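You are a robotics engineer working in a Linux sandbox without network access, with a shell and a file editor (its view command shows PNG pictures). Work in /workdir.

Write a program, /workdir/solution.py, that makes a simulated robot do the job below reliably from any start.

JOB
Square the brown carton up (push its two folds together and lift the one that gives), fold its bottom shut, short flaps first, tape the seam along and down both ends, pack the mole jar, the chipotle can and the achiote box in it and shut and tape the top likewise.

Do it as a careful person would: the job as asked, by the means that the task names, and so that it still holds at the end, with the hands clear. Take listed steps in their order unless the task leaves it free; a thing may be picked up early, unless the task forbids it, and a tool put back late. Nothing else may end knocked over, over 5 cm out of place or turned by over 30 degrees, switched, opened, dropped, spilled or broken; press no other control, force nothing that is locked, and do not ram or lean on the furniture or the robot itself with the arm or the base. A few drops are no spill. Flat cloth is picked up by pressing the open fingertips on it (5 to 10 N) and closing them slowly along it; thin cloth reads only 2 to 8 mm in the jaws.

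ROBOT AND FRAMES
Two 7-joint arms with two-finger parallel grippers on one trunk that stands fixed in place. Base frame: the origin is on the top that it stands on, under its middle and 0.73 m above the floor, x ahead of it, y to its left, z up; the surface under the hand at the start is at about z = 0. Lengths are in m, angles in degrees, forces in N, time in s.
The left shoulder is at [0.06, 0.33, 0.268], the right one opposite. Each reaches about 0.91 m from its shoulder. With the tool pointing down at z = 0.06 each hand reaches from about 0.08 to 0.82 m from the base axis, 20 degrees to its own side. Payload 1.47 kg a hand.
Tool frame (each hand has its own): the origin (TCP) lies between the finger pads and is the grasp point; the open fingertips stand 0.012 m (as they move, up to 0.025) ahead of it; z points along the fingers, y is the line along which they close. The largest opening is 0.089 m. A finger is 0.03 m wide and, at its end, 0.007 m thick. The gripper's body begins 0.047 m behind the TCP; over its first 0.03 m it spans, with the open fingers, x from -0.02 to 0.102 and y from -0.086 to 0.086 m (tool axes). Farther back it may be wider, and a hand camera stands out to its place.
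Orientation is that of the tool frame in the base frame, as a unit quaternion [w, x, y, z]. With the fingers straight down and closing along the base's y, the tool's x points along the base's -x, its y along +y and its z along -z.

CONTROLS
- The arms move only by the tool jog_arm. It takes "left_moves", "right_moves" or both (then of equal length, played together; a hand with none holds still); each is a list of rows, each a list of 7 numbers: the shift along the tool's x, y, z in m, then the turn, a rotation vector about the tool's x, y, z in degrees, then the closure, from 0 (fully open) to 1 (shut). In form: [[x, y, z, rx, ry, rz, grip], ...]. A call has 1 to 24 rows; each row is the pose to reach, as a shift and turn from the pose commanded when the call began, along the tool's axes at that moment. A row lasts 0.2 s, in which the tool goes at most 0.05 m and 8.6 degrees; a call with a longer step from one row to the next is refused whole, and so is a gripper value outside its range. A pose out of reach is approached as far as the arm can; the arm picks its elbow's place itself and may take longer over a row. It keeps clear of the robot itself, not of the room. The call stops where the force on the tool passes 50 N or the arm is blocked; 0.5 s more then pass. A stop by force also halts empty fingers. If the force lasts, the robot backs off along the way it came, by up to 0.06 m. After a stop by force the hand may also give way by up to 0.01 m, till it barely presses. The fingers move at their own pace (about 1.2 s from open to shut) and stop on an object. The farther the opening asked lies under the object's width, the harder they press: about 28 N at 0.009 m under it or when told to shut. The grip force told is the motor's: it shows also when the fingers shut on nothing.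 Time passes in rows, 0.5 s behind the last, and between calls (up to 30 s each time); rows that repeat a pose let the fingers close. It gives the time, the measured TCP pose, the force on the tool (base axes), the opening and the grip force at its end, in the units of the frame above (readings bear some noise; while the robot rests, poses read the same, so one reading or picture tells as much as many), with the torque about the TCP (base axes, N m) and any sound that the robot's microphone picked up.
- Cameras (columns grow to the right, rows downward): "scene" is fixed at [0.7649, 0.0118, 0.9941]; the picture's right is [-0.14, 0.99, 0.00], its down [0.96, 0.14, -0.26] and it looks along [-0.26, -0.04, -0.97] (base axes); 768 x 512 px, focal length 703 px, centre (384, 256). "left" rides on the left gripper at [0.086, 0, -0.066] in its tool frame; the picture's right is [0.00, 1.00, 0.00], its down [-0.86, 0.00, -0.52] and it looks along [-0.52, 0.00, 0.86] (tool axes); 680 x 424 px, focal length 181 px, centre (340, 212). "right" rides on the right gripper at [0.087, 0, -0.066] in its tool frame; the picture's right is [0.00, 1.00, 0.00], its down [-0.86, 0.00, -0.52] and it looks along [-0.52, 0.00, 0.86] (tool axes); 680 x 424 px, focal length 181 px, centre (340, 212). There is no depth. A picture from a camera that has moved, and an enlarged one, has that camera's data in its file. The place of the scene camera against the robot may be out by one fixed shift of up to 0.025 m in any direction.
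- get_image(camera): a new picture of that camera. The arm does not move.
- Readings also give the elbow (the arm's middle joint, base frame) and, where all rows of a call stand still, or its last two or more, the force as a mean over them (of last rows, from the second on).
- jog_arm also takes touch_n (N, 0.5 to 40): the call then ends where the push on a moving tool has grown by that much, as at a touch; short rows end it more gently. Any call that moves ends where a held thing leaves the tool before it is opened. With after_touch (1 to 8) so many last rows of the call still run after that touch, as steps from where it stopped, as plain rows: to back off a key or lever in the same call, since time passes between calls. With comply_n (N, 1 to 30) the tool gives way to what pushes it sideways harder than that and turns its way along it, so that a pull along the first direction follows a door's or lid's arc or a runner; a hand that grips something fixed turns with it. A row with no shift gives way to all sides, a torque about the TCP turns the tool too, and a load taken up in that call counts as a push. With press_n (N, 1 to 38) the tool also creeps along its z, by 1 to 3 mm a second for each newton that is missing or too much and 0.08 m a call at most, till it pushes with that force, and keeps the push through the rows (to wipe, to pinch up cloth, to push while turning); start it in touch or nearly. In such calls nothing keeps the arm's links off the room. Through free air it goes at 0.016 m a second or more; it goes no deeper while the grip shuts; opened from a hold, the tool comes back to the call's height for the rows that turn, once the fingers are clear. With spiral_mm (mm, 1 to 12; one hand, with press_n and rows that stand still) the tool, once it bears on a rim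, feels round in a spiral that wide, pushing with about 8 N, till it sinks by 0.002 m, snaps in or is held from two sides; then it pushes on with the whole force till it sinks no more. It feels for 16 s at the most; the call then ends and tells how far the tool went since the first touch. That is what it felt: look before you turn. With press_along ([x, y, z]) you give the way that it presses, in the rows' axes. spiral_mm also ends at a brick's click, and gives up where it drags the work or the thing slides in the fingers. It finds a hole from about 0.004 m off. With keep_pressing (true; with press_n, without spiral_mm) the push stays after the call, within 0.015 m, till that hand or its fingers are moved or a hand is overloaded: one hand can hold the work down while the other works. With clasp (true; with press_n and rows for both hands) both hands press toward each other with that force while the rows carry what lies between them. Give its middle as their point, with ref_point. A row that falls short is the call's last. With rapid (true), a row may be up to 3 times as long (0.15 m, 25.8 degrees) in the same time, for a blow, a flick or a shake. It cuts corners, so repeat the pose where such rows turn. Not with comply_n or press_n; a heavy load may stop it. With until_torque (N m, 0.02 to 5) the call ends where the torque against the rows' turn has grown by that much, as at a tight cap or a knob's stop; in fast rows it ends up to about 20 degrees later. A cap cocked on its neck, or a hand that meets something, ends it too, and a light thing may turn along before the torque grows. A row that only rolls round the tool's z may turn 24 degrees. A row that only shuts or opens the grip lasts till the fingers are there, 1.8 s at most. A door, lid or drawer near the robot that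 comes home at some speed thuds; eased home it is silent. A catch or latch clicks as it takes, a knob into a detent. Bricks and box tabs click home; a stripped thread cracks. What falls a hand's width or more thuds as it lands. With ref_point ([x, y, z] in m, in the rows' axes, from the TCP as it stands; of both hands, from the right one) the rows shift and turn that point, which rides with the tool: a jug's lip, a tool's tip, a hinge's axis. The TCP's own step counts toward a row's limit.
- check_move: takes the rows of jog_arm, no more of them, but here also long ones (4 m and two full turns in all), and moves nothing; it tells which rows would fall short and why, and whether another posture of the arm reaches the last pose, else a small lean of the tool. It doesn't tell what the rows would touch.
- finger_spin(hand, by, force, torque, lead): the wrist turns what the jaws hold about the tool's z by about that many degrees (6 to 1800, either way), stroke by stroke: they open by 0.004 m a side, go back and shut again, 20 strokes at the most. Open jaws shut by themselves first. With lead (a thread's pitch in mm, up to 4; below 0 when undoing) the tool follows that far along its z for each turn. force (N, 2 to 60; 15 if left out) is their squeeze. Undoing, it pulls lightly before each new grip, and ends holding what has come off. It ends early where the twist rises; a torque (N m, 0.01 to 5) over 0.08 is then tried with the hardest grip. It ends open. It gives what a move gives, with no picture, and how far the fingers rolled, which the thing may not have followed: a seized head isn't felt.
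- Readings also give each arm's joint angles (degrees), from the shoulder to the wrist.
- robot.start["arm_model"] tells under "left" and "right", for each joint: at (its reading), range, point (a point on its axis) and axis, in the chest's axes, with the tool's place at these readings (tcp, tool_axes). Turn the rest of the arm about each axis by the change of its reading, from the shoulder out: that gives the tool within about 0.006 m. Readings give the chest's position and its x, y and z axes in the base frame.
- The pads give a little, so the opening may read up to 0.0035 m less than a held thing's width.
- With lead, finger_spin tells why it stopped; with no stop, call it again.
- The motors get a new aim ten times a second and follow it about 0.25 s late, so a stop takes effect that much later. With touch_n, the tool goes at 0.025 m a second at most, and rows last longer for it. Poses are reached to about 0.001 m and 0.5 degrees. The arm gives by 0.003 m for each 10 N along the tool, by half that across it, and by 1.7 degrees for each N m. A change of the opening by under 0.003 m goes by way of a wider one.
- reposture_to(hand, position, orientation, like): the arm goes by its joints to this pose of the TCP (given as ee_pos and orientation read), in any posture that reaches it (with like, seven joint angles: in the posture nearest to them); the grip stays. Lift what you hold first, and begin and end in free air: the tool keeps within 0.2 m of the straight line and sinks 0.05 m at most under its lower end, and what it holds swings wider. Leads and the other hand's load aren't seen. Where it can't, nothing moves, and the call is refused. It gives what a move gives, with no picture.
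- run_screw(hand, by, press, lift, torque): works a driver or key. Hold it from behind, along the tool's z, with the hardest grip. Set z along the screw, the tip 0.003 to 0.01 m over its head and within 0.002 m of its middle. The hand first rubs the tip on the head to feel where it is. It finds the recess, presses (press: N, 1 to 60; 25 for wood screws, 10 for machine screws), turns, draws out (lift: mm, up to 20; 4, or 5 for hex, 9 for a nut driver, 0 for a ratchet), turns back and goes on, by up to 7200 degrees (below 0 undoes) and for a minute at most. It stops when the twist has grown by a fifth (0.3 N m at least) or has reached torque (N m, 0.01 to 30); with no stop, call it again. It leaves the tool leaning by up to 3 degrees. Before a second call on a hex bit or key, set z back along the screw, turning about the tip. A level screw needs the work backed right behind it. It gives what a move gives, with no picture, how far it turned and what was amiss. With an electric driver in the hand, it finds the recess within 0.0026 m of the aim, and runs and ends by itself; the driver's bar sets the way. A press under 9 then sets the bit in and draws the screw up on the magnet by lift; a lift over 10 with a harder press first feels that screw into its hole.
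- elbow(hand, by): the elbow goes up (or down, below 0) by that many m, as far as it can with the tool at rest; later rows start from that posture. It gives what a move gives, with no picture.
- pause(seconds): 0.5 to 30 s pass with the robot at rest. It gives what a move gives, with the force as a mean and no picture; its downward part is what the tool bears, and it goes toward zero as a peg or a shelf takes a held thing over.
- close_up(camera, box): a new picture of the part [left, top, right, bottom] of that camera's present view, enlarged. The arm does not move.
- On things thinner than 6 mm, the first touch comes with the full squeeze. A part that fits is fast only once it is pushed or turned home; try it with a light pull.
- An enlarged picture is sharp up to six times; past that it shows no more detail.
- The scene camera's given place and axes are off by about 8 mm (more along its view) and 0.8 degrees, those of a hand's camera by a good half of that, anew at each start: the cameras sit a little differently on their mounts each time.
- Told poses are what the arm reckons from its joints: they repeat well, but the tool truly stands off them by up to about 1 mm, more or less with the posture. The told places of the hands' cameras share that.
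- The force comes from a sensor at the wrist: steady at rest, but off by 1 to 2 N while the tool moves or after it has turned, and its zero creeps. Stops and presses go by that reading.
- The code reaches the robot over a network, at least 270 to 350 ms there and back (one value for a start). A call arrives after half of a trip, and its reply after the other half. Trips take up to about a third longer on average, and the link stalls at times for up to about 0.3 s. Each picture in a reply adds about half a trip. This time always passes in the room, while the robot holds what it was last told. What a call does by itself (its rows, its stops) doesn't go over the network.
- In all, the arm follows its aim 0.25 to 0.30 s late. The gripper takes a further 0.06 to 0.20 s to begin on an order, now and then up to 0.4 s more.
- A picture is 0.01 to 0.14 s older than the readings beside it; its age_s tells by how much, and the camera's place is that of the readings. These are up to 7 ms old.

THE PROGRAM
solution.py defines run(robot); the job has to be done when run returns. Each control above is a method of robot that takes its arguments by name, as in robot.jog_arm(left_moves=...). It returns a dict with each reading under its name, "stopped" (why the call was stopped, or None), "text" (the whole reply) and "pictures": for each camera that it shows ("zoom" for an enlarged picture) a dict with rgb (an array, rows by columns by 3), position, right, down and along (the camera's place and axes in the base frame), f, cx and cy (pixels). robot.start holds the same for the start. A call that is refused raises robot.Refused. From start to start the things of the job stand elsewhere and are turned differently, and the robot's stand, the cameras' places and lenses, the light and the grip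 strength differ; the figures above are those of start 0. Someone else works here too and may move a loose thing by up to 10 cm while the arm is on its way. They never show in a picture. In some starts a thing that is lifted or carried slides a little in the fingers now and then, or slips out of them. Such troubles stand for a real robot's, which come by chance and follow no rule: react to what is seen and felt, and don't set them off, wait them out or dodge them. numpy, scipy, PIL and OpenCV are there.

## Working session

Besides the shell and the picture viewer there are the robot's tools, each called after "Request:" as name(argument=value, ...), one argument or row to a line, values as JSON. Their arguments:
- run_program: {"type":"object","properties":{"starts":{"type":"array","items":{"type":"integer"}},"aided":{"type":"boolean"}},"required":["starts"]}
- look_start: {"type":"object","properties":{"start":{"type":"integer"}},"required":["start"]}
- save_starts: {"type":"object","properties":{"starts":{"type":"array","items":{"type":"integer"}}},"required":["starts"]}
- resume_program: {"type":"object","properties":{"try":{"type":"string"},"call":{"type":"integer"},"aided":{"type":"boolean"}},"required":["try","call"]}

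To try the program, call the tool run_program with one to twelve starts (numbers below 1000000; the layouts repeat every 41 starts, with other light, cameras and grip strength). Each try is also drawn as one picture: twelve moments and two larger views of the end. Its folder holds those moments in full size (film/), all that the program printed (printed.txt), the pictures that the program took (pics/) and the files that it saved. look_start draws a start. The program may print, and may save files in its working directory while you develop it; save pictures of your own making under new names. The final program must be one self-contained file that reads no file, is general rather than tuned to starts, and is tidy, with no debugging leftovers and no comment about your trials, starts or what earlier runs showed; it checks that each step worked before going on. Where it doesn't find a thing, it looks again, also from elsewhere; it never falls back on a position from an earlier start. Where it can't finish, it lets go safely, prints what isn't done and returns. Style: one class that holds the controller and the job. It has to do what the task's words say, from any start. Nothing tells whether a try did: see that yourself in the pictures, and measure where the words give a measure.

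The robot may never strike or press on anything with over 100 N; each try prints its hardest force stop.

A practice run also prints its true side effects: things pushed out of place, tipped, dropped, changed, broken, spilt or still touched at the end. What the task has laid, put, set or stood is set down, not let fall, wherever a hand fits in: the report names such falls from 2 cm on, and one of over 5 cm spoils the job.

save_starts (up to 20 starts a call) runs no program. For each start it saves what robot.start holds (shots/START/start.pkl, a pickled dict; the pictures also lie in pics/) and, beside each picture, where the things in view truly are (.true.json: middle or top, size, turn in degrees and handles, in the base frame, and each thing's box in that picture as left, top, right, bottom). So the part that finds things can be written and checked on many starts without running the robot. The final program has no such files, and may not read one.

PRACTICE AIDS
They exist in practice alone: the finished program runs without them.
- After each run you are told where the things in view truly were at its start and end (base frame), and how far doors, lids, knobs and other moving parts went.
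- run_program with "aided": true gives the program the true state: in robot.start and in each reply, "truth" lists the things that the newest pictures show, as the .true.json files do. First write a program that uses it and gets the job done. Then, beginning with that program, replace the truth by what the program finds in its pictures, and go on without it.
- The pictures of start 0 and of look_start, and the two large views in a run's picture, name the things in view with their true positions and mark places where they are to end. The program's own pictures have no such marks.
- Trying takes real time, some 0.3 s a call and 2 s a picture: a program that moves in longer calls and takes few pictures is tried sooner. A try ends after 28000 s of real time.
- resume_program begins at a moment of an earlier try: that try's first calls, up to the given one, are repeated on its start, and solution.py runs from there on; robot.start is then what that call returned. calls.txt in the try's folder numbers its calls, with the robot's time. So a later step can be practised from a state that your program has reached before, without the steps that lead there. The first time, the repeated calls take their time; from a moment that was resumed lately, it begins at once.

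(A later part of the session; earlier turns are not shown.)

```bash
cd /workdir; cut -c1-150 runs/044_start10/out.txt; python3 dev/leftlog.py 044_start10 6 40 box
```

```text
== 13 pack the achiote box call 454 t=792
 see box 0.322 0.191 100 q0.92 err 0 2 0.2
 see carton 0.515 -0.061 -85 q0.83 err -0 1 0.7
set [-0.001 -0.    -0.027] [ 0.2 -0.1  0.1]
 see carton 0.515 -0.063 -85 q0.79 err 0 -2 0.7
 see box 0.510 -0.013 -87 q0.95 err -0 1 -1.8
berth [-0.005  0.042]
set [ 0.     0.    -0.022] [-0.3  1.2 -0.1]
 see carton 0.516 -0.063 -85 q0.79 err 1 -2 0.5
 see box 0.515 -0.057 -84 q0.76 err 0 -2 0.1
berth [ 0.001 -0.003]
== 14 set the carton straight to shut its top call 493 t=869
 see carton 0.515 -0.063 -87 q0.81 err 0 -1 -0.8
clasp [(10, 0), (10, 0)] 11.0
  carried 10.1 88.0 Bb=90 Fb=90 Lb=90 Rb=90 F [-2.2 10.6  2.6] [ 0.8 -9.9 -0.6]
== 15 fold the short top flaps call 510 t=900
 see carton 0.570 -0.091 -75 q0.84 err 0 -1 -0.3
  shorts 88.0 Bb=90 Fb=90 Lb=90 Lt=109 Rb=90 Rt=111 F [ 2.6 -1.6  3.2] [0.1 0.9 3.9]
  shorts 4.3 4.2 88.0 Bb=90 Fb=90 Lb=90 Lt=61 Rb=90 Rt=62 F [ 0.1 -0.2 -0. ] [-0.3 -0.1 -0.1]
 see carton 0.570 -0.090 -75 q0.78 err 1 -0 -0.5
  shorts 88.0 Bb=90 Fb=90 Lb=90 Lt=149 Rb=90 Rt=149 F [-0.2 -2.3  0.8] [-0.2  2.2  0.8]
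  shorts 2.6 2.3 88.0 Bb=90 Fb=90 Lb=90 Lt=91 Rb=90 Rt=91 F [-0.2  0.2  0. ] [ 0.   0.2 -0.3]
== 16 fold the long top flaps call 544 t=968
 see carton 0.570 -0.091 -74 q0.86 err 1 -1 0.7
  longs 88.0 Bt=90 Ft=90 Lt=91 Rt=91 F [-2.7  1.6  6.5] [1.3 1.7 5.2]
  held 88.0 Bt=90 Ft=89 Lt=91 Rt=91 F [-1.   1.3 11.1] [ 0.6 -0.1  0.1]
== 17 tape the first half of the top seam call 564 t=999
 see carton 0.571 -0.090 -72 q0.88 err 1 -1 -0.1
 see gun 0.616 -0.422 186 q0.77 err -1 -1 -0.1
no glide right
refused right 0 [-36.   8.  25. 138. -35. -58.  24.] it found no way there; nothing moved
handle -1.0
roll [ 1.6 -4.  -0.8] 2
roll [ 1.2 -3.4  0. ] 3
roll [ 0.4 -0.8  6.8] 5
halt in row 3 (left hand): the held thing left the tool; the commanded pose is now the measured o
roll [ 0.4 -1.   7.4] 7
roll [ 0.7 -1.1  7.9] 8
 see carton 0.572 -0.091 -72 q0.92 err 2 -2 0.7
tape [52 41 52 42 54 60 65 63 66 65]
== 18 turn the carton round call 616 t=1084
The carton is packed, and taped shut at the bottom and the top.
6 jog [0.3222, 0.1888, 0.1241] 0.0688 [0.1, 0.5, -0.4]  [0.322, 0.189, 0.019] -80.0 0
7 jog [0.3223, 0.1877, 0.0343] 0.0688 [0.3, -0.5, -0.1]  [0.322, 0.189, 0.019] -80.0 0
8 jog [0.3218, 0.1879, 0.0341] 0.0449 [0.3, -0.4, 0.0]  [0.321, 0.189, 0.019] -80.0 0
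9 jog [0.3218, 0.1883, 0.1344] 0.0449 [0.3, -0.2, -1.4]  [0.322, 0.19, 0.119] -80.0 0
10 jog [0.5133, -0.0154, 0.2499] 0.0449 [0.3, -0.2, -1.3]  [0.513, -0.014, 0.235] -86.0 0
14 jog [0.5097, -0.0151, 0.2503] 0.0449 [0.2, -0.5, -1.4]  [0.509, -0.014, 0.235] -85.0 0
15 jog [0.51, -0.015, 0.1568] 0.0449 [0.1, 0.3, -1.1]  [0.51, -0.014, 0.142] -85.0 0
16 jog [0.5099, -0.0155, 0.0649] 0.0449 [0.2, 0.0, -0.8]  [0.51, -0.014, 0.05] -85.0 0
17 jog [0.51, -0.0152, 0.0373] 0.0449 [0.2, -0.1, 0.1] ): the force on the to [0.51, -0.014, 0.022] -85.0 0
18 jog [0.51, -0.0152, 0.0372] 0.0544 [0.2, 0.1, 0.0]  [0.51, -0.014, 0.022] -85.0 0
19 jog [0.5104, -0.0143, 0.2491] 0.0544 [-0.1, 0.2, -0.1]  [0.51, -0.014, 0.022] -85.0 0
20 jog [0.5101, -0.0144, 0.2693] 0.0888 [-0.1, -0.1, -0.1]  [0.51, -0.014, 0.022] -85.0 0
24 jog [0.5091, 0.0036, 0.249] 0.0569 [0.2, -0.1, 0.1]  [0.51, -0.014, 0.022] -85.0 0
25 jog [0.5089, 0.0036, 0.0639] 0.0569 [0.0, -0.1, -0.3]  [0.51, -0.014, 0.022] -85.0 0
26 jog [0.5089, 0.0035, 0.0642] 0.0569 [-0.2, 0.0, -0.6]  [0.51, -0.014, 0.022] -85.0 0
27 jog [0.5092, 0.0031, 0.0399] 0.0569 [0.5, 0.0, 0.3]  [0.51, -0.014, 0.022] -85.0 0
28 jog [0.509, 0.003, 0.04] 0.0449 [-0.2, 0.0, 0.5]  [0.51, -0.014, 0.022] -85.0 0
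29 jog [0.5113, -0.0175, 0.0416] 0.0449 [0.2, -0.2, -0.2]  [0.513, -0.034, 0.024] -85.0 0
30 jog [0.5115, -0.0176, 0.0417] 0.0571 [0.2, -0.2, -0.1]  [0.513, -0.035, 0.022] -85.0 4
31 jog [0.5093, 0.0036, 0.0403] 0.0571 [-0.1, -0.4, 0.3]  [0.513, -0.035, 0.022] -85.0 4
32 jog [0.5091, 0.0033, 0.0402] 0.0451 [-0.3, -0.2, 0.8]  [0.513, -0.035, 0.021] -84.0 4
33 jog [0.5116, -0.0172, 0.0415] 0.0451 [-0.3, 1.2, -0.1]  [0.515, -0.056, 0.023] -84.0 4
34 jog [0.5118, -0.0175, 0.0419] 0.0544 [0.0, 0.0, -0.1]  [0.515, -0.055, 0.021] -84.0 3
35 jog [0.5114, -0.0168, 0.2492] 0.0544 [0.3, 0.1, -0.7]  [0.515, -0.055, 0.021] -84.0 3
36 jog [0.5117, -0.0169, 0.269] 0.0888 [0.1, 0.0, -0.4]  [0.515, -0.055, 0.021] -84.0 3
```

```bash
cd /workdir; python3 build.py final; python3 -m pyflakes solution.py 2>&1 | head; wc solution.py
```

```text
python3.13: No module named pyflakes
 1561 10378 83193 solution.py
```

Request:
run_program(
  starts=[12],
)

```text
start 12: the program ran to its end; ended at 548 s after 299 calls; force stops 0; side effects: tape gun on the floor; picture: runs/045_start12/film.png
truly, at the start (base frame, m): mole jar middle [0.586, 0.229, 0.038], turned -76.0 degrees; brown carton inside top [0.685, -0.178, 0.089], turned 76.0 degrees; chipotle can middle [0.491, 0.223, 0.027], turned -94.0 degrees; achiote box middle [0.397, 0.217, 0.019], turned -82.0 degrees; carton leaflet middle [0.271, -0.177, 0.133], turned 89.0 degrees; aluminum tray middle [0.491, 0.223, 0.007], turned -86.0 degrees; brown carton left top flap middle [0.545, -0.178, 0.009], turned to 0.0 degrees (shut 90.0, open 0.0); brown carton front top flap middle [0.55, -0.143, 0.002], turned to 0.0 degrees (shut 90.0, open 0.0); brown carton left wall middle [0.633, -0.201, 0.009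], turned to 2.0 degrees (shut 90.0, open 0.0); dial middle [0.46, 0.56, 0.218], turned to 0.0 degrees (shut 0.0, open 355.0); brown carton right top flap middle [0.605, 0.054, 0.005], turned to -0.0 degrees (shut 90.0, open 0.0); kitchen timer middle [0.46, 0.56, 0.187], turned 80.0 degrees; brown carton back top flap middle [0.592, 0.021, 0.012], turned to 0.0 degrees (shut 90.0, open 0.0); red tape gun middle [0.619, -0.48, 0.029], turned 159.0 degrees; brown carton left bottom flap middle [0.72, -0.223, 0.009], turned to 0.0 degrees (shut 90.0, open 0.0); brown carton front bottom flap middle [0.732, -0.19, 0.002], turned to 0.0 degrees (shut 90.0, open 0.0)
truly, at the end (base frame, m): brown carton middle [0.472, -0.107, 0.137], turned -58.0 degrees; mole jar middle [0.586, 0.229, 0.038], turned -76.0 degrees; brown carton inside top [0.545, -0.061, 0.181], turned -58.0 degrees; chipotle can middle [0.491, 0.223, 0.027], turned -94.0 degrees; achiote box middle [0.397, 0.217, 0.019], turned -82.0 degrees; brown carton left bottom flap middle [0.504, 0.002, 0.182], turned to 91.8 degrees (shut 90.0, open 0.0); brown carton left wall middle [0.482, 0.04, 0.137], turned to 87.8 degrees (shut 90.0, open 0.0); brown carton right bottom flap middle [0.59, -0.129, 0.183], turned to 90.0 degrees (shut 90.0, open 0.0); brown carton right wall middle [0.612, -0.166, 0.137], turned to 87.8 degrees (shut 90.0, open 0.0); brown carton back bottom flap middle [0.586, -0.043, 0.187], turned to 90.2 degrees (shut 90.0, open 0.0); aluminum tray middle [0.491, 0.223, 0.007], turned -86.0 degrees; brown carton back wall middle [0.622, -0.02, 0.137], turned to 92.2 degrees (shut 90.0, open 0.0); brown carton front bottom flap middle [0.509, -0.084, 0.187], turned to 90.2 degrees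 (shut 90.0, open 0.0); brown carton right top flap middle [0.612, -0.166, 0.047], turned to 1.0 degrees (shut 90.0, open 0.0); brown carton back top flap middle [0.622, -0.02, 0.043], turned to -0.1 degrees (shut 90.0, open 0.0); carton leaflet middle [0.271, -0.177, 0.133], turned 89.0 degrees
truly, parts that move: brown carton left top flap turns from 90 (shut) to 0 (open) degrees: 0 at the start, 0 to 0 on the way, -0 at the end; brown carton front top flap turns from 90 (shut) to 0 (open) degrees: 0 at the start, 0 to 2.1 on the way, 0.9 at the end; brown carton left wall turns from 90 (shut) to 0 (open) degrees: 2 at the start, 2 to 135.1 on the way, 87.8 at the end; dial turns from 0 (shut) to 355 (open) degrees: 0 at the start, 0 to 0 on the way, 0 at the end; brown carton right top flap turns from 90 (shut) to 0 (open) degrees: -0 at the start, -0 to 1 on the way, 1 at the end; brown carton back top flap turns from 90 (shut) to 0 (open) degrees: 0 at the start, -1.1 to 0.9 on the way, -0.1 at the end; brown carton left bottom flap turns from 90 (shut) to 0 (open) degrees: 0 at the start, 0 to 150.8 on the way, 91.8 at the end; brown carton front bottom flap turns from 90 (shut) to 0 (open) degrees: 0 at the start, 0 to 90.2 on the way, 90.2 at the end
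Trying to tape the second half of the bottom seam: the tape gun has slipped from the fingers.
Trying to tape the second half of the bottom seam: the tape gun is not to be seen as it should be.
Trying to tape the second half of the bottom seam: the tape gun is not to be seen as it should be.
Trying to tape the second half of the bottom seam: the tape gun is not to be seen as it should be.
Trying to tape the second half of the bottom seam: the tape gun is not to be seen as it should be.
Not done: tape the second half of the bottom seam; lay it on its side; stand it upright; pack the mole jar; pack the chipotle can; pack the achiote box; set the carton straight to shut its top; fold the short top flaps; fold the long top flaps; tape the first half of the top seam; turn the carton round; tape the second half of the top seam; take the hands away.
```

```bash
cd /workdir; cp solution.py final_045.py; ./go.sh 0 99
```

```text
(no output)
```

Request:
run_program(
  starts=[13,14,15,16,18,30],
  aided=true,
)

```text
start 13: the program ran to its end; ended at 1283 s after 684 calls; force stops 0; side effects: none; picture: runs/046_start13/film.png
truly, at the start (base frame, m): mole jar middle [0.544, 0.225, 0.038], turned 93.0 degrees; brown carton inside top [0.644, -0.178, 0.089], turned 99.0 degrees; chipotle can middle [0.639, 0.213, 0.027], turned 75.0 degrees; achiote box middle [0.733, 0.201, 0.019], turned 87.0 degrees; brown carton left top flap middle [0.517, -0.234, 0.009], turned to 0.0 degrees (shut 90.0, open 0.0); brown carton front top flap middle [0.507, -0.2, 0.002], turned to 0.0 degrees (shut 90.0, open 0.0); carton leaflet middle [0.262, -0.031, 0.133], turned 87.0 degrees; brown carton left wall middle [0.606, -0.22, 0.009], turned to 2.0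 degrees (shut 90.0, open 0.0); brown carton back top flap middle [0.481, -0.032, 0.012], turned to 0.0 degrees (shut 90.0, open 0.0); red tape gun middle [0.597, -0.47, 0.029], turned -172.0 degrees; brown carton back wall middle [0.574, -0.017, 0.012], turned to 178.0 degrees (shut 90.0, open 0.0); brown carton left bottom flap middle [0.694, -0.206, 0.009], turned to 0.0 degrees (shut 90.0, open 0.0); brown carton front bottom flap middle [0.693, -0.17, 0.002], turned to 0.0 degrees (shut 90.0, open 0.0); dial middle [0.46, 0.56, 0.218], turned to 0.0 degrees (shut 0.0, open 355.0)
truly, at the end (base frame, m): brown carton middle [0.5, -0.105, 0.052], turned 117.0 degrees; brown carton right top flap middle [0.542, 0.007, 0.099], turned to 89.9 degrees (shut 90.0, open 0.0); brown carton right wall middle [0.522, 0.045, 0.052], turned to 88.2 degrees (shut 90.0, open 0.0); brown carton left top flap middle [0.61, -0.135, 0.098], turned to 90.9 degrees (shut 90.0, open 0.0); brown carton back top flap middle [0.614, -0.042, 0.103], turned to 90.0 degrees (shut 90.0, open 0.0); brown carton front top flap middle [0.538, -0.086, 0.103], turned to 90.2 degrees (shut 90.0, open 0.0); brown carton left wall middle [0.631, -0.173, 0.052], turned to 88.2 degrees (shut 90.0, open 0.0); red tape gun middle [0.59, -0.47, 0.029], turned -171.0 degrees; aluminum tray middle [0.639, 0.213, 0.007], turned 83.0 degrees; brown carton back wall middle [0.653, -0.023, 0.052], turned to 91.8 degrees (shut 90.0, open 0.0); carton leaflet middle [0.262, -0.031, 0.133], turned 87.0 degrees; kitchen timer middle [0.46, 0.56, 0.187], turned 80.0 degrees
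truly, parts that move: brown carton left top flap turns from 90 (shut) to 0 (open) degrees: 0 at the start, 0 to 149.5 on the way, 90.9 at the end; brown carton front top flap turns from 90 (shut) to 0 (open) degrees: 0 at the start, -1.1 to 90.2 on the way, 90.2 at the end; brown carton left wall turns from 90 (shut) to 0 (open) degrees: 2 at the start, 2 to 135.1 on the way, 88.2 at the end; brown carton back top flap turns from 90 (shut) to 0 (open) degrees: 0 at the start, -1.3 to 90.3 on the way, 90 at the end; brown carton back wall turns from 90 (shut) to 0 (open) degrees: 178 at the start, 45 to 178 on the way, 91.8 at the end; brown carton left bottom flap turns from 90 (shut) to 0 (open) degrees: 0 at the start, 0 to 149.5 on the way, 89.7 at the end; brown carton front bottom flap turns from 90 (shut) to 0 (open) degrees: 0 at the start, 0 to 90 on the way, 90 at the end; dial turns from 0 (shut) to 355 (open) degrees: 0 at the start, 0 to 0 on the way, 0 at the end
last step 20

start 14: the program ran to its end; ended at 1397 s after 764 calls; force stops 0; side effects: none; picture: runs/046_start14/film.png
truly, at the start (base frame, m): mole jar middle [0.321, 0.21, 0.038], turned 125.0 degrees; brown carton inside top [0.575, -0.21, 0.089], turned 90.0 degrees; chipotle can middle [0.407, 0.25, 0.027], turned 107.0 degrees; achiote box middle [0.493, 0.29, 0.019], turned 119.0 degrees; brown carton left top flap middle [0.44, -0.245, 0.009], turned to 0.0 degrees (shut 90.0, open 0.0); brown carton front top flap middle [0.436, -0.21, 0.002], turned to 0.0 degrees (shut 90.0, open 0.0); carton leaflet middle [0.22, -0.125, 0.133], turned 90.0 degrees; brown carton left wall middle [0.53, -0.245, 0.009], turned to 2.0 degrees (shut 90.0, open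 0.0); aluminum tray middle [0.407, 0.25, 0.007], turned 115.0 degrees; brown carton back top flap middle [0.436, -0.04, 0.012], turned to 0.0 degrees (shut 90.0, open 0.0); brown carton back wall middle [0.53, -0.04, 0.012], turned to 178.0 degrees (shut 90.0, open 0.0); brown carton left bottom flap middle [0.62, -0.245, 0.009], turned to 0.0 degrees (shut 90.0, open 0.0); brown carton front bottom flap middle [0.624, -0.21, 0.002], turned to 0.0 degrees (shut 90.0, open 0.0); brown carton back bottom flap middle [0.624, -0.04, 0.012], turned to 0.0 degrees (shut 90.0, open 0.0); red tape gun middle [0.511, -0.465, 0.029], turned -180.0 degrees
truly, at the end (base frame, m): brown carton middle [0.488, -0.045, 0.052], turned 117.0 degrees; brown carton right top flap middle [0.529, 0.068, 0.099], turned to 90.7 degrees (shut 90.0, open 0.0); brown carton right wall middle [0.509, 0.106, 0.052], turned to 87.9 degrees (shut 90.0, open 0.0); brown carton back top flap middle [0.601, 0.02, 0.103], turned to 90.1 degrees (shut 90.0, open 0.0); brown carton front top flap middle [0.526, -0.025, 0.103], turned to 90.2 degrees (shut 90.0, open 0.0); brown carton back wall middle [0.64, 0.039, 0.052], turned to 92.1 degrees (shut 90.0, open 0.0); red tape gun middle [0.521, -0.474, 0.029], turned -175.0 degrees; brown carton left top flap middle [0.598, -0.074, 0.099], turned to 89.9 degrees (shut 90.0, open 0.0); aluminum tray middle [0.407, 0.25, 0.007], turned 115.0 degrees; brown carton left wall middle [0.619, -0.111, 0.052], turned to 87.9 degrees (shut 90.0, open 0.0); carton leaflet middle [0.22, -0.125, 0.133], turned 90.0 degrees
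truly, parts that move: brown carton left top flap turns from 90 (shut) to 0 (open) degrees: 0 at the start, 0 to 148.1 on the way, 89.9 at the end; brown carton front top flap turns from 90 (shut) to 0 (open) degrees: 0 at the start, 0 to 90.2 on the way, 90.2 at the end; brown carton left wall turns from 90 (shut) to 0 (open) degrees: 2 at the start, 2 to 135.1 on the way, 87.9 at the end; brown carton back top flap turns from 90 (shut) to 0 (open) degrees: 0 at the start, -1.6 to 90.3 on the way, 90.1 at the end; brown carton back wall turns from 90 (shut) to 0 (open) degrees: 178 at the start, 45 to 178 on the way, 92.1 at the end; brown carton left bottom flap turns from 90 (shut) to 0 (open) degrees: 0 at the start, 0 to 150.7 on the way, 89.7 at the end; brown carton front bottom flap turns from 90 (shut) to 0 (open) degrees: 0 at the start, 0 to 90.3 on the way, 90 at the end; brown carton back bottom flap turns from 90 (shut) to 0 (open) degrees: 0 at the start, 0 to 90.3 on the way, 90 at the end
[8] call 279: the tape has not stuck all along (check_strip)
[17] call 596: the tape has not stuck all along (check_strip)
last step 20

start 15: the program ran to its end; ended at 1172 s after 645 calls; force stops 0; side effects: none; picture: runs/046_start15/film.png
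truly, at the start (base frame, m): mole jar middle [0.503, 0.199, 0.038], turned -110.0 degrees; brown carton inside top [0.588, -0.184, 0.089], turned 96.0 degrees; chipotle can middle [0.42, 0.246, 0.027], turned -128.0 degrees; achiote box middle [0.338, 0.293, 0.019], turned -116.0 degrees; carton leaflet middle [0.255, -0.136, 0.133], turned 93.0 degrees; brown carton left top flap middle [0.458, -0.233, 0.009], turned to 0.0 degrees (shut 90.0, open 0.0); brown carton front top flap middle [0.45, -0.199, 0.002], turned to 0.0 degrees (shut 90.0, open 0.0); aluminum tray middle [0.42, 0.246, 0.007], turned -120.0 degrees; brown carton left wall middle [0.547, -0.224, 0.009], turned to 2.0 degrees (shut 90.0, open 0.0); brown carton back top flap middle [0.432, -0.03, 0.012], turned to 0.0 degrees (shut 90.0, open 0.0); brown carton back wall middle [0.526, -0.02, 0.012], turned to 178.0 degrees (shut 90.0, open 0.0); brown carton left bottom flap middle [0.637, -0.215, 0.009], turned to 0.0 degrees (shut 90.0, open 0.0); brown carton front bottom flap middle [0.637, -0.179, 0.002], turned to 0.0 degrees (shut 90.0, open 0.0); kitchen timer middle [0.36, 0.56, 0.187], turned 80.0 degrees; brown carton back bottom flap middle [0.619, -0.01, 0.012], turned to 0.0 degrees (shut 90.0, open 0.0); red tape gun middle [0.521, -0.508, 0.029], turned -160.0 degrees
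truly, at the end (base frame, m): brown carton middle [0.469, -0.166, 0.052], turned 123.0 degrees; brown carton left top flap middle [0.582, -0.183, 0.098], turned to 91.6 degrees (shut 90.0, open 0.0); brown carton front top flap middle [0.505, -0.143, 0.103], turned to 90.3 degrees (shut 90.0, open 0.0); brown carton right top flap middle [0.498, -0.05, 0.099], turned to 90.1 degrees (shut 90.0, open 0.0); brown carton left wall middle [0.607, -0.219, 0.052], turned to 88.2 degrees (shut 90.0, open 0.0); brown carton right wall middle [0.474, -0.015, 0.052], turned to 88.2 degrees (shut 90.0, open 0.0); brown carton back top flap middle [0.576, -0.091, 0.103], turned to 90.2 degrees (shut 90.0, open 0.0); aluminum tray middle [0.42, 0.246, 0.007], turned -120.0 degrees; red tape gun middle [0.525, -0.515, 0.029], turned -159.0 degrees; brown carton back wall middle [0.612, -0.067, 0.052], turned to 91.8 degrees (shut 90.0, open 0.0); carton leaflet middle [0.255, -0.136, 0.133], turned 93.0 degrees; kitchen timer middle [0.36, 0.56, 0.187], turned 80.0 degrees
truly, parts that move: brown carton left top flap turns from 90 (shut) to 0 (open) degrees: 0 at the start, 0 to 150.4 on the way, 91.6 at the end; brown carton front top flap turns from 90 (shut) to 0 (open) degrees: 0 at the start, 0 to 90.3 on the way, 90.3 at the end; brown carton left wall turns from 90 (shut) to 0 (open) degrees: 2 at the start, 2 to 135.1 on the way, 88.2 at the end; brown carton back top flap turns from 90 (shut) to 0 (open) degrees: 0 at the start, -1.1 to 90.3 on the way, 90.2 at the end; brown carton back wall turns from 90 (shut) to 0 (open) degrees: 178 at the start, 45 to 178 on the way, 91.8 at the end; brown carton left bottom flap turns from 90 (shut) to 0 (open) degrees: 0 at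 the start, 0 to 149.7 on the way, 89.7 at the end; brown carton front bottom flap turns from 90 (shut) to 0 (open) degrees: 0 at the start, 0 to 90.2 on the way, 90 at the end; brown carton back bottom flap turns from 90 (shut) to 0 (open) degrees: 0 at the start, 0 to 90.3 on the way, 90 at the end
last step 20

start 16: the program ran to its end; ended at 1216 s after 640 calls; force stops 0; side effects: none; picture: runs/046_start16/film.png
truly, at the start (base frame, m): mole jar middle [0.7, 0.314, 0.038], turned -69.0 degrees; brown carton inside top [0.633, -0.122, 0.089], turned 83.0 degrees; chipotle can middle [0.607, 0.297, 0.027], turned -87.0 degrees; achiote box middle [0.513, 0.279, 0.019], turned -75.0 degrees; kitchen scale tare button middle [0.282, 0.631, 0.189], slid to -0.0 (shut 0.0, open 0.002); dial middle [0.46, 0.56, 0.218], turned to 0.0 degrees (shut 0.0, open 355.0); kitchen timer middle [0.46, 0.56, 0.187], turned 80.0 degrees; kitchen scale middle [0.2, 0.57, 0.179], turned 94.0 degrees; white plate middle [0.435, 0.8, 0.18], turned 90.0 degrees; carton leaflet middle [0.265, 0.002, 0.133], turned 76.0 degrees; brown carton left top flap middle [0.495, -0.141, 0.009], turned to 0.0 degrees (shut 90.0, open 0.0); brown carton front top flap middle [0.496, -0.106, 0.002], turned to 0.0 degrees (shut 90.0, open 0.0); brown carton left wall middle [0.585, -0.152, 0.009], turned to 2.0 degrees (shut 90.0, open 0.0); brown carton back top flap middle [0.516, 0.063, 0.012], turned to 0.0 degrees (shut 90.0, open 0.0); brown carton right top flap middle [0.524, 0.098, 0.005], turned to -0.0 degrees (shut 90.0, open 0.0); brown carton back wall middle [0.609, 0.052, 0.012], turned to 178.0 degrees (shut 90.0, open 0.0)
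truly, at the end (base frame, m): brown carton middle [0.639, 0.052, 0.052], turned -62.0 degrees; mole jar middle [0.61, 0.032, 0.038], turned -54.0 degrees; brown carton inside top [0.563, 0.011, 0.008], turned -62.0 degrees; chipotle can middle [0.513, -0.017, 0.027], turned -54.0 degrees; achiote box middle [0.559, 0.013, 0.021], turned -61.0 degrees; brown carton left top flap middle [0.528, 0.078, 0.099], turned to 90.2 degrees (shut 90.0, open 0.0); dial middle [0.46, 0.56, 0.218], turned to 0.0 degrees (shut 0.0, open 355.0); brown carton front top flap middle [0.608, 0.035, 0.129], turned to 53.4 degrees (shut 90.0, open 0.0); brown carton left wall middle [0.506, 0.115, 0.052], turned to 87.9 degrees (shut 90.0, open 0.0); red tape gun middle [0.627, -0.412, 0.029], turned -169.0 degrees; kitchen timer middle [0.46, 0.56, 0.187], turned 80.0 degrees; brown carton back top flap middle [0.52, -0.02, 0.129], turned to 53.4 degrees (shut 90.0, open 0.0); aluminum tray middle [0.607, 0.297, 0.007], turned -79.0 degrees; brown carton left bottom flap middle [0.528, 0.078, 0.005], turned to 89.7 degrees (shut 90.0, open 0.0); brown carton right top flap middle [0.6, -0.062, 0.098], turned to 91.2 degrees (shut 90.0, open 0.0); brown carton back wall middle [0.489, -0.036, 0.052], turned to 92.1 degrees (shut 90.0, open 0.0)
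truly, parts that move: kitchen scale tare button slides from 0 (shut) to 2 (open) mm: -0 at the start, -0 to -0 on the way, -0 at the end; dial turns from 0 (shut) to 355 (open) degrees: 0 at the start, 0 to 0 on the way, 0 at the end; brown carton left top flap turns from 90 (shut) to 0 (open) degrees: 0 at the start, 0 to 148.1 on the way, 90.2 at the end; brown carton front top flap turns from 90 (shut) to 0 (open) degrees: 0 at the start, -0.3 to 90.3 on the way, 53.4 at the end; brown carton left wall turns from 90 (shut) to 0 (open) degrees: 2 at the start, 2 to 135.1 on the way, 87.9 at the end; brown carton back top flap turns from 90 (shut) to 0 (open) degrees: 0 at the start, -1.5 to 90.3 on the way, 53.4 at the end; brown carton right top flap turns from 90 (shut) to 0 (open) degrees: -0 at the start, -0 to 149.9 on the way, 91.2 at the end; brown carton back wall turns from 90 (shut) to 0 (open) degrees: 178 at the start, 45 to 178 on the way, 92.1 at the end
[13] call 389: the achiote box has slipped from the fingers (pick>shift>go>move>check_held)
[17] call 516: the tape gun has slid in the fingers (take_gun)
[17] call 544: the tape gun has slid in the fingers (take_gun)
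[17] call 571: the tape gun has slid in the fingers (take_gun)
[17] call 599: the tape gun has slid in the fingers (take_gun)
[17] call 627: the tape gun has slid in the fingers (take_gun)
last step 17

start 18: the program ran to its end; ended at 1178 s after 653 calls; force stops 0; side effects: none; picture: runs/046_start18/film.png
truly, at the start (base frame, m): mole jar middle [0.622, 0.324, 0.038], turned -62.0 degrees; brown carton inside top [0.629, -0.101, 0.089], turned 123.0 degrees; chipotle can middle [0.532, 0.294, 0.027], turned -80.0 degrees; achiote box middle [0.441, 0.264, 0.019], turned -68.0 degrees; dial middle [0.41, 0.61, 0.218], turned to 0.0 degrees (shut 0.0, open 355.0); kitchen timer middle [0.41, 0.61, 0.187], turned 80.0 degrees; white plate middle [0.385, 0.85, 0.18], turned 90.0 degrees; kitchen scale tare button middle [0.232, 0.681, 0.189], slid to -0.0 (shut 0.0, open 0.002); kitchen scale middle [0.15, 0.62, 0.179], turned 94.0 degrees; carton leaflet middle [0.214, 0.013, 0.133], turned 85.0 degrees; brown carton back top flap middle [0.421, -0.033, 0.012], turned to 0.0 degrees (shut 90.0, open 0.0); left drawer middle [0.58, 0.795, 0.024], slid to 0.0 (shut 0.0, open 0.38); brown carton right top flap middle [0.405, -0.001, 0.005], turned to -0.0 degrees (shut 90.0, open 0.0); brown carton front top flap middle [0.512, -0.176, 0.002], turned to 0.0 degrees (shut 90.0, open 0.0); brown carton left top flap middle [0.535, -0.204, 0.009], turned to 0.0 degrees (shut 90.0, open 0.0); brown carton back wall middle [0.5, 0.018, 0.012], turned to 178.0 degrees (shut 90.0, open 0.0)
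truly, at the end (base frame, m): brown carton middle [0.49, -0.044, 0.052], turned 116.0 degrees; brown carton right top flap middle [0.533, 0.068, 0.098], turned to 90.9 degrees (shut 90.0, open 0.0); brown carton right wall middle [0.513, 0.106, 0.052], turned to 88.3 degrees (shut 90.0, open 0.0); brown carton back top flap middle [0.605, 0.018, 0.103], turned to 90.1 degrees (shut 90.0, open 0.0); brown carton front top flap middle [0.529, -0.025, 0.103], turned to 90.2 degrees (shut 90.0, open 0.0); red tape gun middle [0.593, -0.438, 0.029], turned 172.0 degrees; brown carton back wall middle [0.644, 0.038, 0.052], turned to 91.7 degrees (shut 90.0, open 0.0); brown carton left top flap middle [0.601, -0.074, 0.099], turned to 89.9 degrees (shut 90.0, open 0.0); aluminum tray middle [0.532, 0.294, 0.007], turned -72.0 degrees; brown carton left wall middle [0.621, -0.112, 0.052], turned to 88.3 degrees (shut 90.0, open 0.0); carton leaflet middle [0.214, 0.013, 0.133], turned 85.0 degrees
truly, parts that move: dial turns from 0 (shut) to 355 (open) degrees: 0 at the start, 0 to 0 on the way, 0 at the end; kitchen scale tare button slides from 0 (shut) to 2 (open) mm: -0 at the start, -0 to -0 on the way, -0 at the end; brown carton back top flap turns from 90 (shut) to 0 (open) degrees: 0 at the start, -1.5 to 90.3 on the way, 90.1 at the end; left drawer slides from 0 (shut) to 380 (open) mm: 0 at the start, 0 to 0 on the way, 0 at the end; brown carton right top flap turns from 90 (shut) to 0 (open) degrees: -0 at the start, -0 to 149.6 on the way, 90.9 at the end; brown carton front top flap turns from 90 (shut) to 0 (open) degrees: 0 at the start, -0.5 to 90.2 on the way, 90.2 at the end; brown carton left top flap turns from 90 (shut) to 0 (open) degrees: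 0 at the start, 0 to 146.5 on the way, 89.9 at the end; brown carton back wall turns from 90 (shut) to 0 (open) degrees: 178 at the start, 45 to 178 on the way, 91.7 at the end
last step 20

start 30: the program ran to its end; ended at 297 s after 170 calls; force stops 0; side effects: none; picture: runs/046_start30/film.png
truly, at the start (base frame, m): mole jar middle [0.611, 0.219, 0.038], turned 88.0 degrees; brown carton inside top [0.735, -0.2, 0.089], turned 98.0 degrees; chipotle can middle [0.704, 0.199, 0.027], turned 70.0 degrees; achiote box middle [0.797, 0.179, 0.019], turned 82.0 degrees; kitchen scale tare button middle [0.382, 0.631, 0.189], slid to -0.0 (shut 0.0, open 0.002); kitchen scale middle [0.3, 0.57, 0.179], turned 94.0 degrees; dial middle [0.56, 0.56, 0.218], turned to 0.0 degrees (shut 0.0, open 355.0); kitchen timer middle [0.56, 0.56, 0.187], turned 80.0 degrees; carton leaflet middle [0.383, -0.134, 0.133], turned 100.0 degrees; white plate middle [0.535, 0.8, 0.18], turned 90.0 degrees; brown carton back top flap middle [0.573, -0.053, 0.012], turned to 0.0 degrees (shut 90.0, open 0.0); brown carton front top flap middle [0.598, -0.221, 0.002], turned to 0.0 degrees (shut 90.0, open 0.0)
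truly, at the end (base frame, m): brown carton middle [0.707, -0.056, 0.137], turned 127.0 degrees; mole jar middle [0.611, 0.219, 0.038], turned 88.0 degrees; chipotle can middle [0.704, 0.199, 0.027], turned 70.0 degrees; achiote box middle [0.797, 0.179, 0.019], turned 82.0 degrees; brown carton left bottom flap middle [0.685, -0.167, 0.183], turned to 90.6 degrees (shut 90.0, open 0.0); brown carton back bottom flap middle [0.593, -0.134, 0.213], turned to 53.4 degrees (shut 90.0, open 0.0); brown carton left wall middle [0.71, -0.203, 0.137], turned to 87.7 degrees (shut 90.0, open 0.0); dial middle [0.56, 0.56, 0.218], turned to 0.0 degrees (shut 0.0, open 355.0); red tape gun middle [0.72, -0.471, 0.029], turned -175.0 degrees; kitchen timer middle [0.56, 0.56, 0.187], turned 80.0 degrees; brown carton right bottom flap middle [0.588, -0.044, 0.183], turned to 90.4 degrees (shut 90.0, open 0.0); brown carton back wall middle [0.565, -0.155, 0.137], turned to 92.3 degrees (shut 90.0, open 0.0); brown carton right wall middle [0.563, -0.008, 0.137], turned to 87.7 degrees (shut 90.0, open 0.0); brown carton front bottom flap middle [0.68, -0.076, 0.214], turned to 52.2 degrees (shut 90.0, open 0.0); aluminum tray middle [0.704, 0.199, 0.007], turned 78.0 degrees; brown carton left top flap middle [0.71, -0.203, 0.047], turned to 0.0 degrees (shut 90.0, open 0.0)
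truly, parts that move: kitchen scale tare button slides from 0 (shut) to 2 (open) mm: -0 at the start, -0 to -0 on the way, -0 at the end; dial turns from 0 (shut) to 355 (open) degrees: 0 at the start, 0 to 0 on the way, 0 at the end; brown carton back top flap turns from 90 (shut) to 0 (open) degrees: 0 at the start, 0 to 1.8 on the way, 0.7 at the end; brown carton front top flap turns from 90 (shut) to 0 (open) degrees: 0 at the start, 0 to 1.6 on the way, 0.9 at the end; brown carton left top flap turns from 90 (shut) to 0 (open) degrees: 0 at the start, 0 to 0 on the way, 0 at the end; brown carton left wall turns from 90 (shut) to 0 (open) degrees: 2 at the start, 2 to 135 on the way, 87.7 at the end; brown carton left bottom flap turns from 90 (shut) to 0 (open) degrees: 0 at the start, 0 to 148.9 on the way, 90.6 at the end; brown carton front bottom flap turns from 90 (shut) to 0 (open) degrees: 0 at the start, 0 to 88.9 on the way, 52.2 at the end
[6] call 146: the right arm has no room to work (take_gun>take>approach>reach)
[6] call 151: the right arm has no room to work (take_gun>take>approach>reach)
[6] call 156: the right arm has no room to work (take_gun>take>approach>reach)
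[6] call 161: the right arm has no room to work (take_gun>take>approach>reach)
[6] call 166: the right arm has no room to work (take_gun>take>approach>reach)
last step 6
```

```bash
cd /workdir; ls runs/045_start12; sed -n 252,272p runs/045_start12/calls.txt | cut -c1-200; sed -n '/== 17/,$p' runs/046_start16/out.txt | head -12; grep -h -B7 "tape \[ *[0-8] " runs/046_start14/out.txt; grep "^tape" runs/046_start14/out.txt; sed -n '/== 6/,$p' runs/046_start30/out.txt | head -5; python3 dev/gunlog.py 046_start16 508 518
```

```text
calls.txt
film
film.png
pics
printed.txt
solution.py
252 486.2 s get_image
253 489.6 s reposture_to
254 490.8 s jog_arm
255 491.1 s get_image
256 491.7 s get_image
257 492.2 s get_image
258 494.8 s reposture_to
259 496.5 s jog_arm
260 497.0 s get_image
261 497.6 s get_image
262 500.0 s reposture_to
263 501.8 s jog_arm
264 502.2 s get_image
265 502.7 s get_image
266 503.2 s get_image
267 506.3 s reposture_to
268 507.4 s jog_arm
269 507.7 s get_image
270 508.3 s get_image
271 508.8 s get_image
272 511.5 s reposture_to
== 17 tape the first half of the top seam call 497 t=952
 see carton 0.562 0.007 -62 q0.90 err -1 -1 -0.5
 see gun 0.712 -0.368 187 q0.67 err -1 -3 0.8
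no glide right
swing right [-18.  15.  19. 128. -34. -55.  24.] [-65.5  59.2  96.7 134.    8.3 -40.8 -57.1] None
handle -11.7
Trying to tape the first half of the top seam: the tape gun has slid in the fingers.
TROUBLE 516 take_gun
no glide right
 see carton 0.563 0.006 -62 q0.90 err -0 -2 -0.5
 see gun 0.710 -0.371 188 q0.67 err -1 -3 0.7
no glide right
roll [ 2.3 -3.1 -0.7] 0
roll [ 2.  -3.2 -0.7] 1
roll [ 0.9 -1.1  7.7] 3
halt in row 3 (left hand): the held thing left the tool; the commanded pose is now the measured o
roll [ 0.8 -1.2  6.4] 5
roll [ 0.9 -1.   8.2] 6
 see carton 0.527 -0.002 -58 q0.90 err 1 -1 0.4
tape [ 1 52 56 69 68 66 62 61 57 53]
--
handle -1.2
roll [ 1.6 -3.8 -0.4] 1
roll [ 1.7 -3.4 -0.3] 1
roll [ 0.1 -1.5  7.7] 4
roll [ 0.4 -1.   7.2] 6
roll [ 0.2 -1.1  7.7] 7
 see carton 0.561 -0.001 -62 q0.89 err 2 -2 1.0
tape [ 0 52 56 71 70 71 70 69 67 65]
tape [12 50 53 69 68 67 64 62 59 55]
tape [ 1 52 56 69 68 66 62 61 57 53]
tape [10 51 55 72 68 69 64 63 59 54]
tape [ 0 52 56 71 70 71 70 69 67 65]
tape [52 49 51 71 70 71 67 66 63 62]
tape [48 52 53 73 69 70 70 68 66 64]
== 6 tape the first half of the bottom seam call 141 t=265
 see carton 0.633 -0.113 131 q0.95 err 0 3 -0.0
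reach -0.32 right leaflet gap 0.025 ball 6 slack -5 haste 10 [ -8.  69.  -5.  25.   4.  86. -17.]
Trying to tape the first half of the bottom seam: the right arm has no room to work.
TROUBLE 146 take_gun>take>approach>reach
508 jog ['r'] [0.6669, -0.3729, 0.0363] [0.0, 0.0, -0.1] 0.0581 [-46.  14.   7.] [48. -3.  7.] 0
509 jog ['r'] [0.6672, -0.3734, 0.0371] [-0.1, 0.5, 1.4] 0.022 [-46.  17.   8.] [47. -1.  8.] 0
511 jog ['r'] [0.6673, -0.3735, 0.1368] [0.1, 0.1, -4.2] 0.022 [-46.  17.   8.] [47. -1.  9.] 0
512 rep [] [0.6598, -0.1967, 0.3895] [-0.5, -0.3, -4.5] 0.022 [-38.  17.  -6.] [47.  1. 30.] 0
513 rep [] [0.673, -0.1711, 0.2611] [-0.4, -0.3, -4.2] 0.022 [-39.  17.  -6.] [47. -0. 30.] 0
514 rep [] [0.6602, -0.1964, 0.3296] [-0.5, -0.7, -4.5] 0.022 [-39.  18.  -6.] [48.  0. 30.] 0
515 jog ['r'] [0.6604, -0.1951, 0.3298] [-0.4, -0.6, -4.4] 0.022 [-39.  17.  -5.] [48. -0. 30.] 0
517 rep [] [0.7658, -0.3374, 0.212] [-0.1, -0.5, -4.4] 0.022 [-39.  18.  -6.] [47. -0. 30.] 0
```

```bash
cd /workdir; sed -n 228,248p runs/045_start12/calls.txt | cut -c1-200; ls runs/045_start12/pics | grep png | awk -F_ '$1>228 && $1<250' | tr '\n' ' '; cat > dev/swings.py <<'E'
import sys,glob; sys.path.insert(0,'/workdir/dev')
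from lib import *
np.set_printoptions(precision=0,suppress=True)
n=0;big=0
for f in sorted(sum((glob.glob('runs/'+g) for g in sys.argv[1:]),[])):
    L=readlog(f); last=None; seen=set()
    for k,(c,a,r) in enumerate(L):
        if c=='reposture_to' and last is not None and isinstance(r,dict) and 'time' in r:
            h=a['hand']; q0=np.array(last[h+'_joint angles']); q=np.array(r[h+'_joint angles']); d=q-a['like']; n+=1; big+=np.abs(a['like']-q0).max()>60
            if max(np.abs(d[[1,3,4,5,6]]).max(),abs(d[0]+d[2]))>8 and tuple((q/10).round()) not in seen: seen.add(tuple((q/10).round())); print(f[5:],k,h[0],q0,np.array(a['like']),q)
        if isinstance(r,dict) and 'left_joint angles' in r: last=r
print(n,big)
E
python3 dev/swings.py '041*' '043*' '046*'; grep -h refused runs/04[1-6]*/out.txt | sort | uniq | cut -c1-100
```

```text
228 448.3 s pause
229 450.6 s jog_arm
230 451.9 s jog_arm
231 453.3 s jog_arm
232 454.4 s jog_arm
233 456.4 s jog_arm
234 457.5 s jog_arm
235 459.5 s jog_arm
236 463.0 s jog_arm
237 464.1 s jog_arm
238 467.0 s pause
239 471.9 s reposture_to
240 473.6 s jog_arm
241 473.9 s get_image
242 474.5 s get_image
243 475.1 s get_image
244 477.9 s reposture_to
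245 479.5 s jog_arm
246 479.9 s get_image
247 480.4 s get_image
248 482.9 s reposture_to
241_scene.png 242_left.png 243_right.png 041_start3 143 r [ 29.   9. -34. 124.   7.  49.  -5.] [ 25.  -4. -12. 121.  14.  54.  80.] [ 29.   9. -34. 124.   7.  49.  -5.]
041_start9 74 r [  1.  12.  -2. 107.  32.  68.  48.] [ 12.  40.   2.   3.   1. 137.  80.] [ 13.  19.  -1.  42.   3. 119.  79.]
043_start10 351 l [ 23. -16.   1. 137.  48.  32. 109.] [  5.   1.  34. 116.  99. -14.  55.] [ 13.   1.  26. 119.  90. -14.  65.]
043_start11 222 r [  9. -15.   6. 140.   2.  36. 148.] [  5.  58.  14.  -2.   4. 124.  56.] [ 20.  34. -32.  46.  34. 107.  42.]
043_start6 469 r [ 3. 28.  4. 98. 33. 58. 50.] [ 17.  48.  -1.   5.   4. 127.  83.] [ 19.  28.  -4.  42.   4. 110.  82.]
043_start8 518 r [-11.  24.  -2. 101.   1.  56.   6.] [-17.  20.  16. 120. -38. -53.  27.] [ 36.  27. -48. 116. -38. -64.  51.]
046_start13 88 r [-6. 20.  6. 96. 29. 70. 51.] [ 12.  49.   4.   2.  -1. 130.  78.] [ 15.  26.  -6.  44.   5. 111.  76.]
046_start14 560 r [ -6.  15.  -9. 114.   3.  51. -19.] [ -7.  13.   6. 130. -34. -57.  27.] [ 50.  23. -59. 127. -36. -66.  48.]
046_start16 512 r [ -3.  32.  -1.  89.   1.  60. -12.] [-18.  15.  19. 128. -34. -55.  24.] [-66.  59.  97. 134.   8. -41. -57.]
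046_start16 567 r [ -6.  32.   2.  89.  -1.  60. -13.] [-22.  15.  24. 129. -34. -54.  23.] [-65.  62.  98. 134.  10. -41. -61.]
046_start18 71 l [-54.  27.  77.  83.   2.  70. 104.] [ 15.  33.  20.  15. -11. 132. 122.] [ 16.  24.   7.  31.  -0. 125. 119.]
1833 582
refused right 0 [  2.   4. -16. 106.   1.  70.  -6.] it found no way there; nothing moved
refused right 0 [  7.   4. -21. 106.   2.  70.  -8.] it found no way there; nothing moved
refused right 0 [ -7. -10.  -7. 153. -31. -56.  25.] it found no way there; nothing moved
refused right 0 [-11. -12.  -1. 155. -28. -56.  24.] it found no way there; nothing moved
refused right 0 [-13.  14.  12. 129. -35. -56.  26.] it found no way there; nothing moved
refused right 0 [-18.  14.  18. 129. -34. -55.  24.] it found no way there; nothing moved
refused right 0 [-19.  21.  18. 120. -38. -52.  26.] it found no way there; nothing moved
refused right 0 [-36.   8.  25. 138. -35. -58.  24.] it found no way there; nothing moved
refused right 1 [ 34.  -4.  -6. 112.  33.  16. -21.] it found no way there; nothing moved
refused right 1 [ 38.  16. -20.  89.  38.  21. -24.] it found no way there; nothing moved
refused right 1 [ 42.  -5. -15. 113.  32.  16. -20.] it found no way there; nothing moved
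refused right 1 [ 47.  17. -31.  89.  40.  21. -24.] it found no way there; nothing moved
```

```bash
cd /workdir; sed -n 229,240p runs/045_start12/calls.txt | tr '\n' ';'; sed -n 272,299p runs/045_start12/calls.txt | tr '\n' ';'; ls runs/045_start12/pics | grep png | awk -F_ '$1>272' | tr '\n' ' '; python3 mont.py 2 640 $(ls runs/045_start12/pics/2[78]*scene.png | head -2)
```

```text
229 450.6 s jog_arm;230 451.9 s jog_arm;231 453.3 s jog_arm;232 454.4 s jog_arm;233 456.4 s jog_arm;234 457.5 s jog_arm;235 459.5 s jog_arm;236 463.0 s jog_arm;237 464.1 s jog_arm;238 467.0 s pause;239 471.9 s reposture_to;240 473.6 s jog_arm;272 511.5 s reposture_to;273 513.2 s jog_arm;274 513.7 s get_image;275 514.2 s get_image;276 516.7 s reposture_to;277 518.5 s jog_arm;278 518.8 s get_image;279 519.3 s get_image;280 519.9 s get_image;281 523.2 s reposture_to;282 524.5 s jog_arm;283 524.8 s get_image;284 525.4 s get_image;285 525.9 s get_image;286 528.7 s reposture_to;287 530.4 s jog_arm;288 530.7 s get_image;289 531.3 s get_image;290 533.7 s reposture_to;291 535.4 s jog_arm;292 535.7 s get_image;293 536.3 s get_image;294 536.8 s get_image;295 539.4 s jog_arm;296 541.9 s jog_arm;297 545.2 s reposture_to;298 546.4 s reposture_to;299 548.1 s jog_arm;274_scene.png 275_left.png 276_right.png 279_scene.png 280_right.png 283_left.png 284_right.png 285_scene.png 288_scene.png 289_left.png 290_right.png 293_scene.png 294_right.png 297_left.png 298_right.png 299_scene.png 302_scene.png 303_left.png 304_right.png 307_scene.png 308_right.png 311_left.png 312_right.png 313_scene.png 316_scene.png 317_left.png 318_right.png 321_scene.png 322_right.png 325_left.png 326_right.png 327_scene.png 
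```

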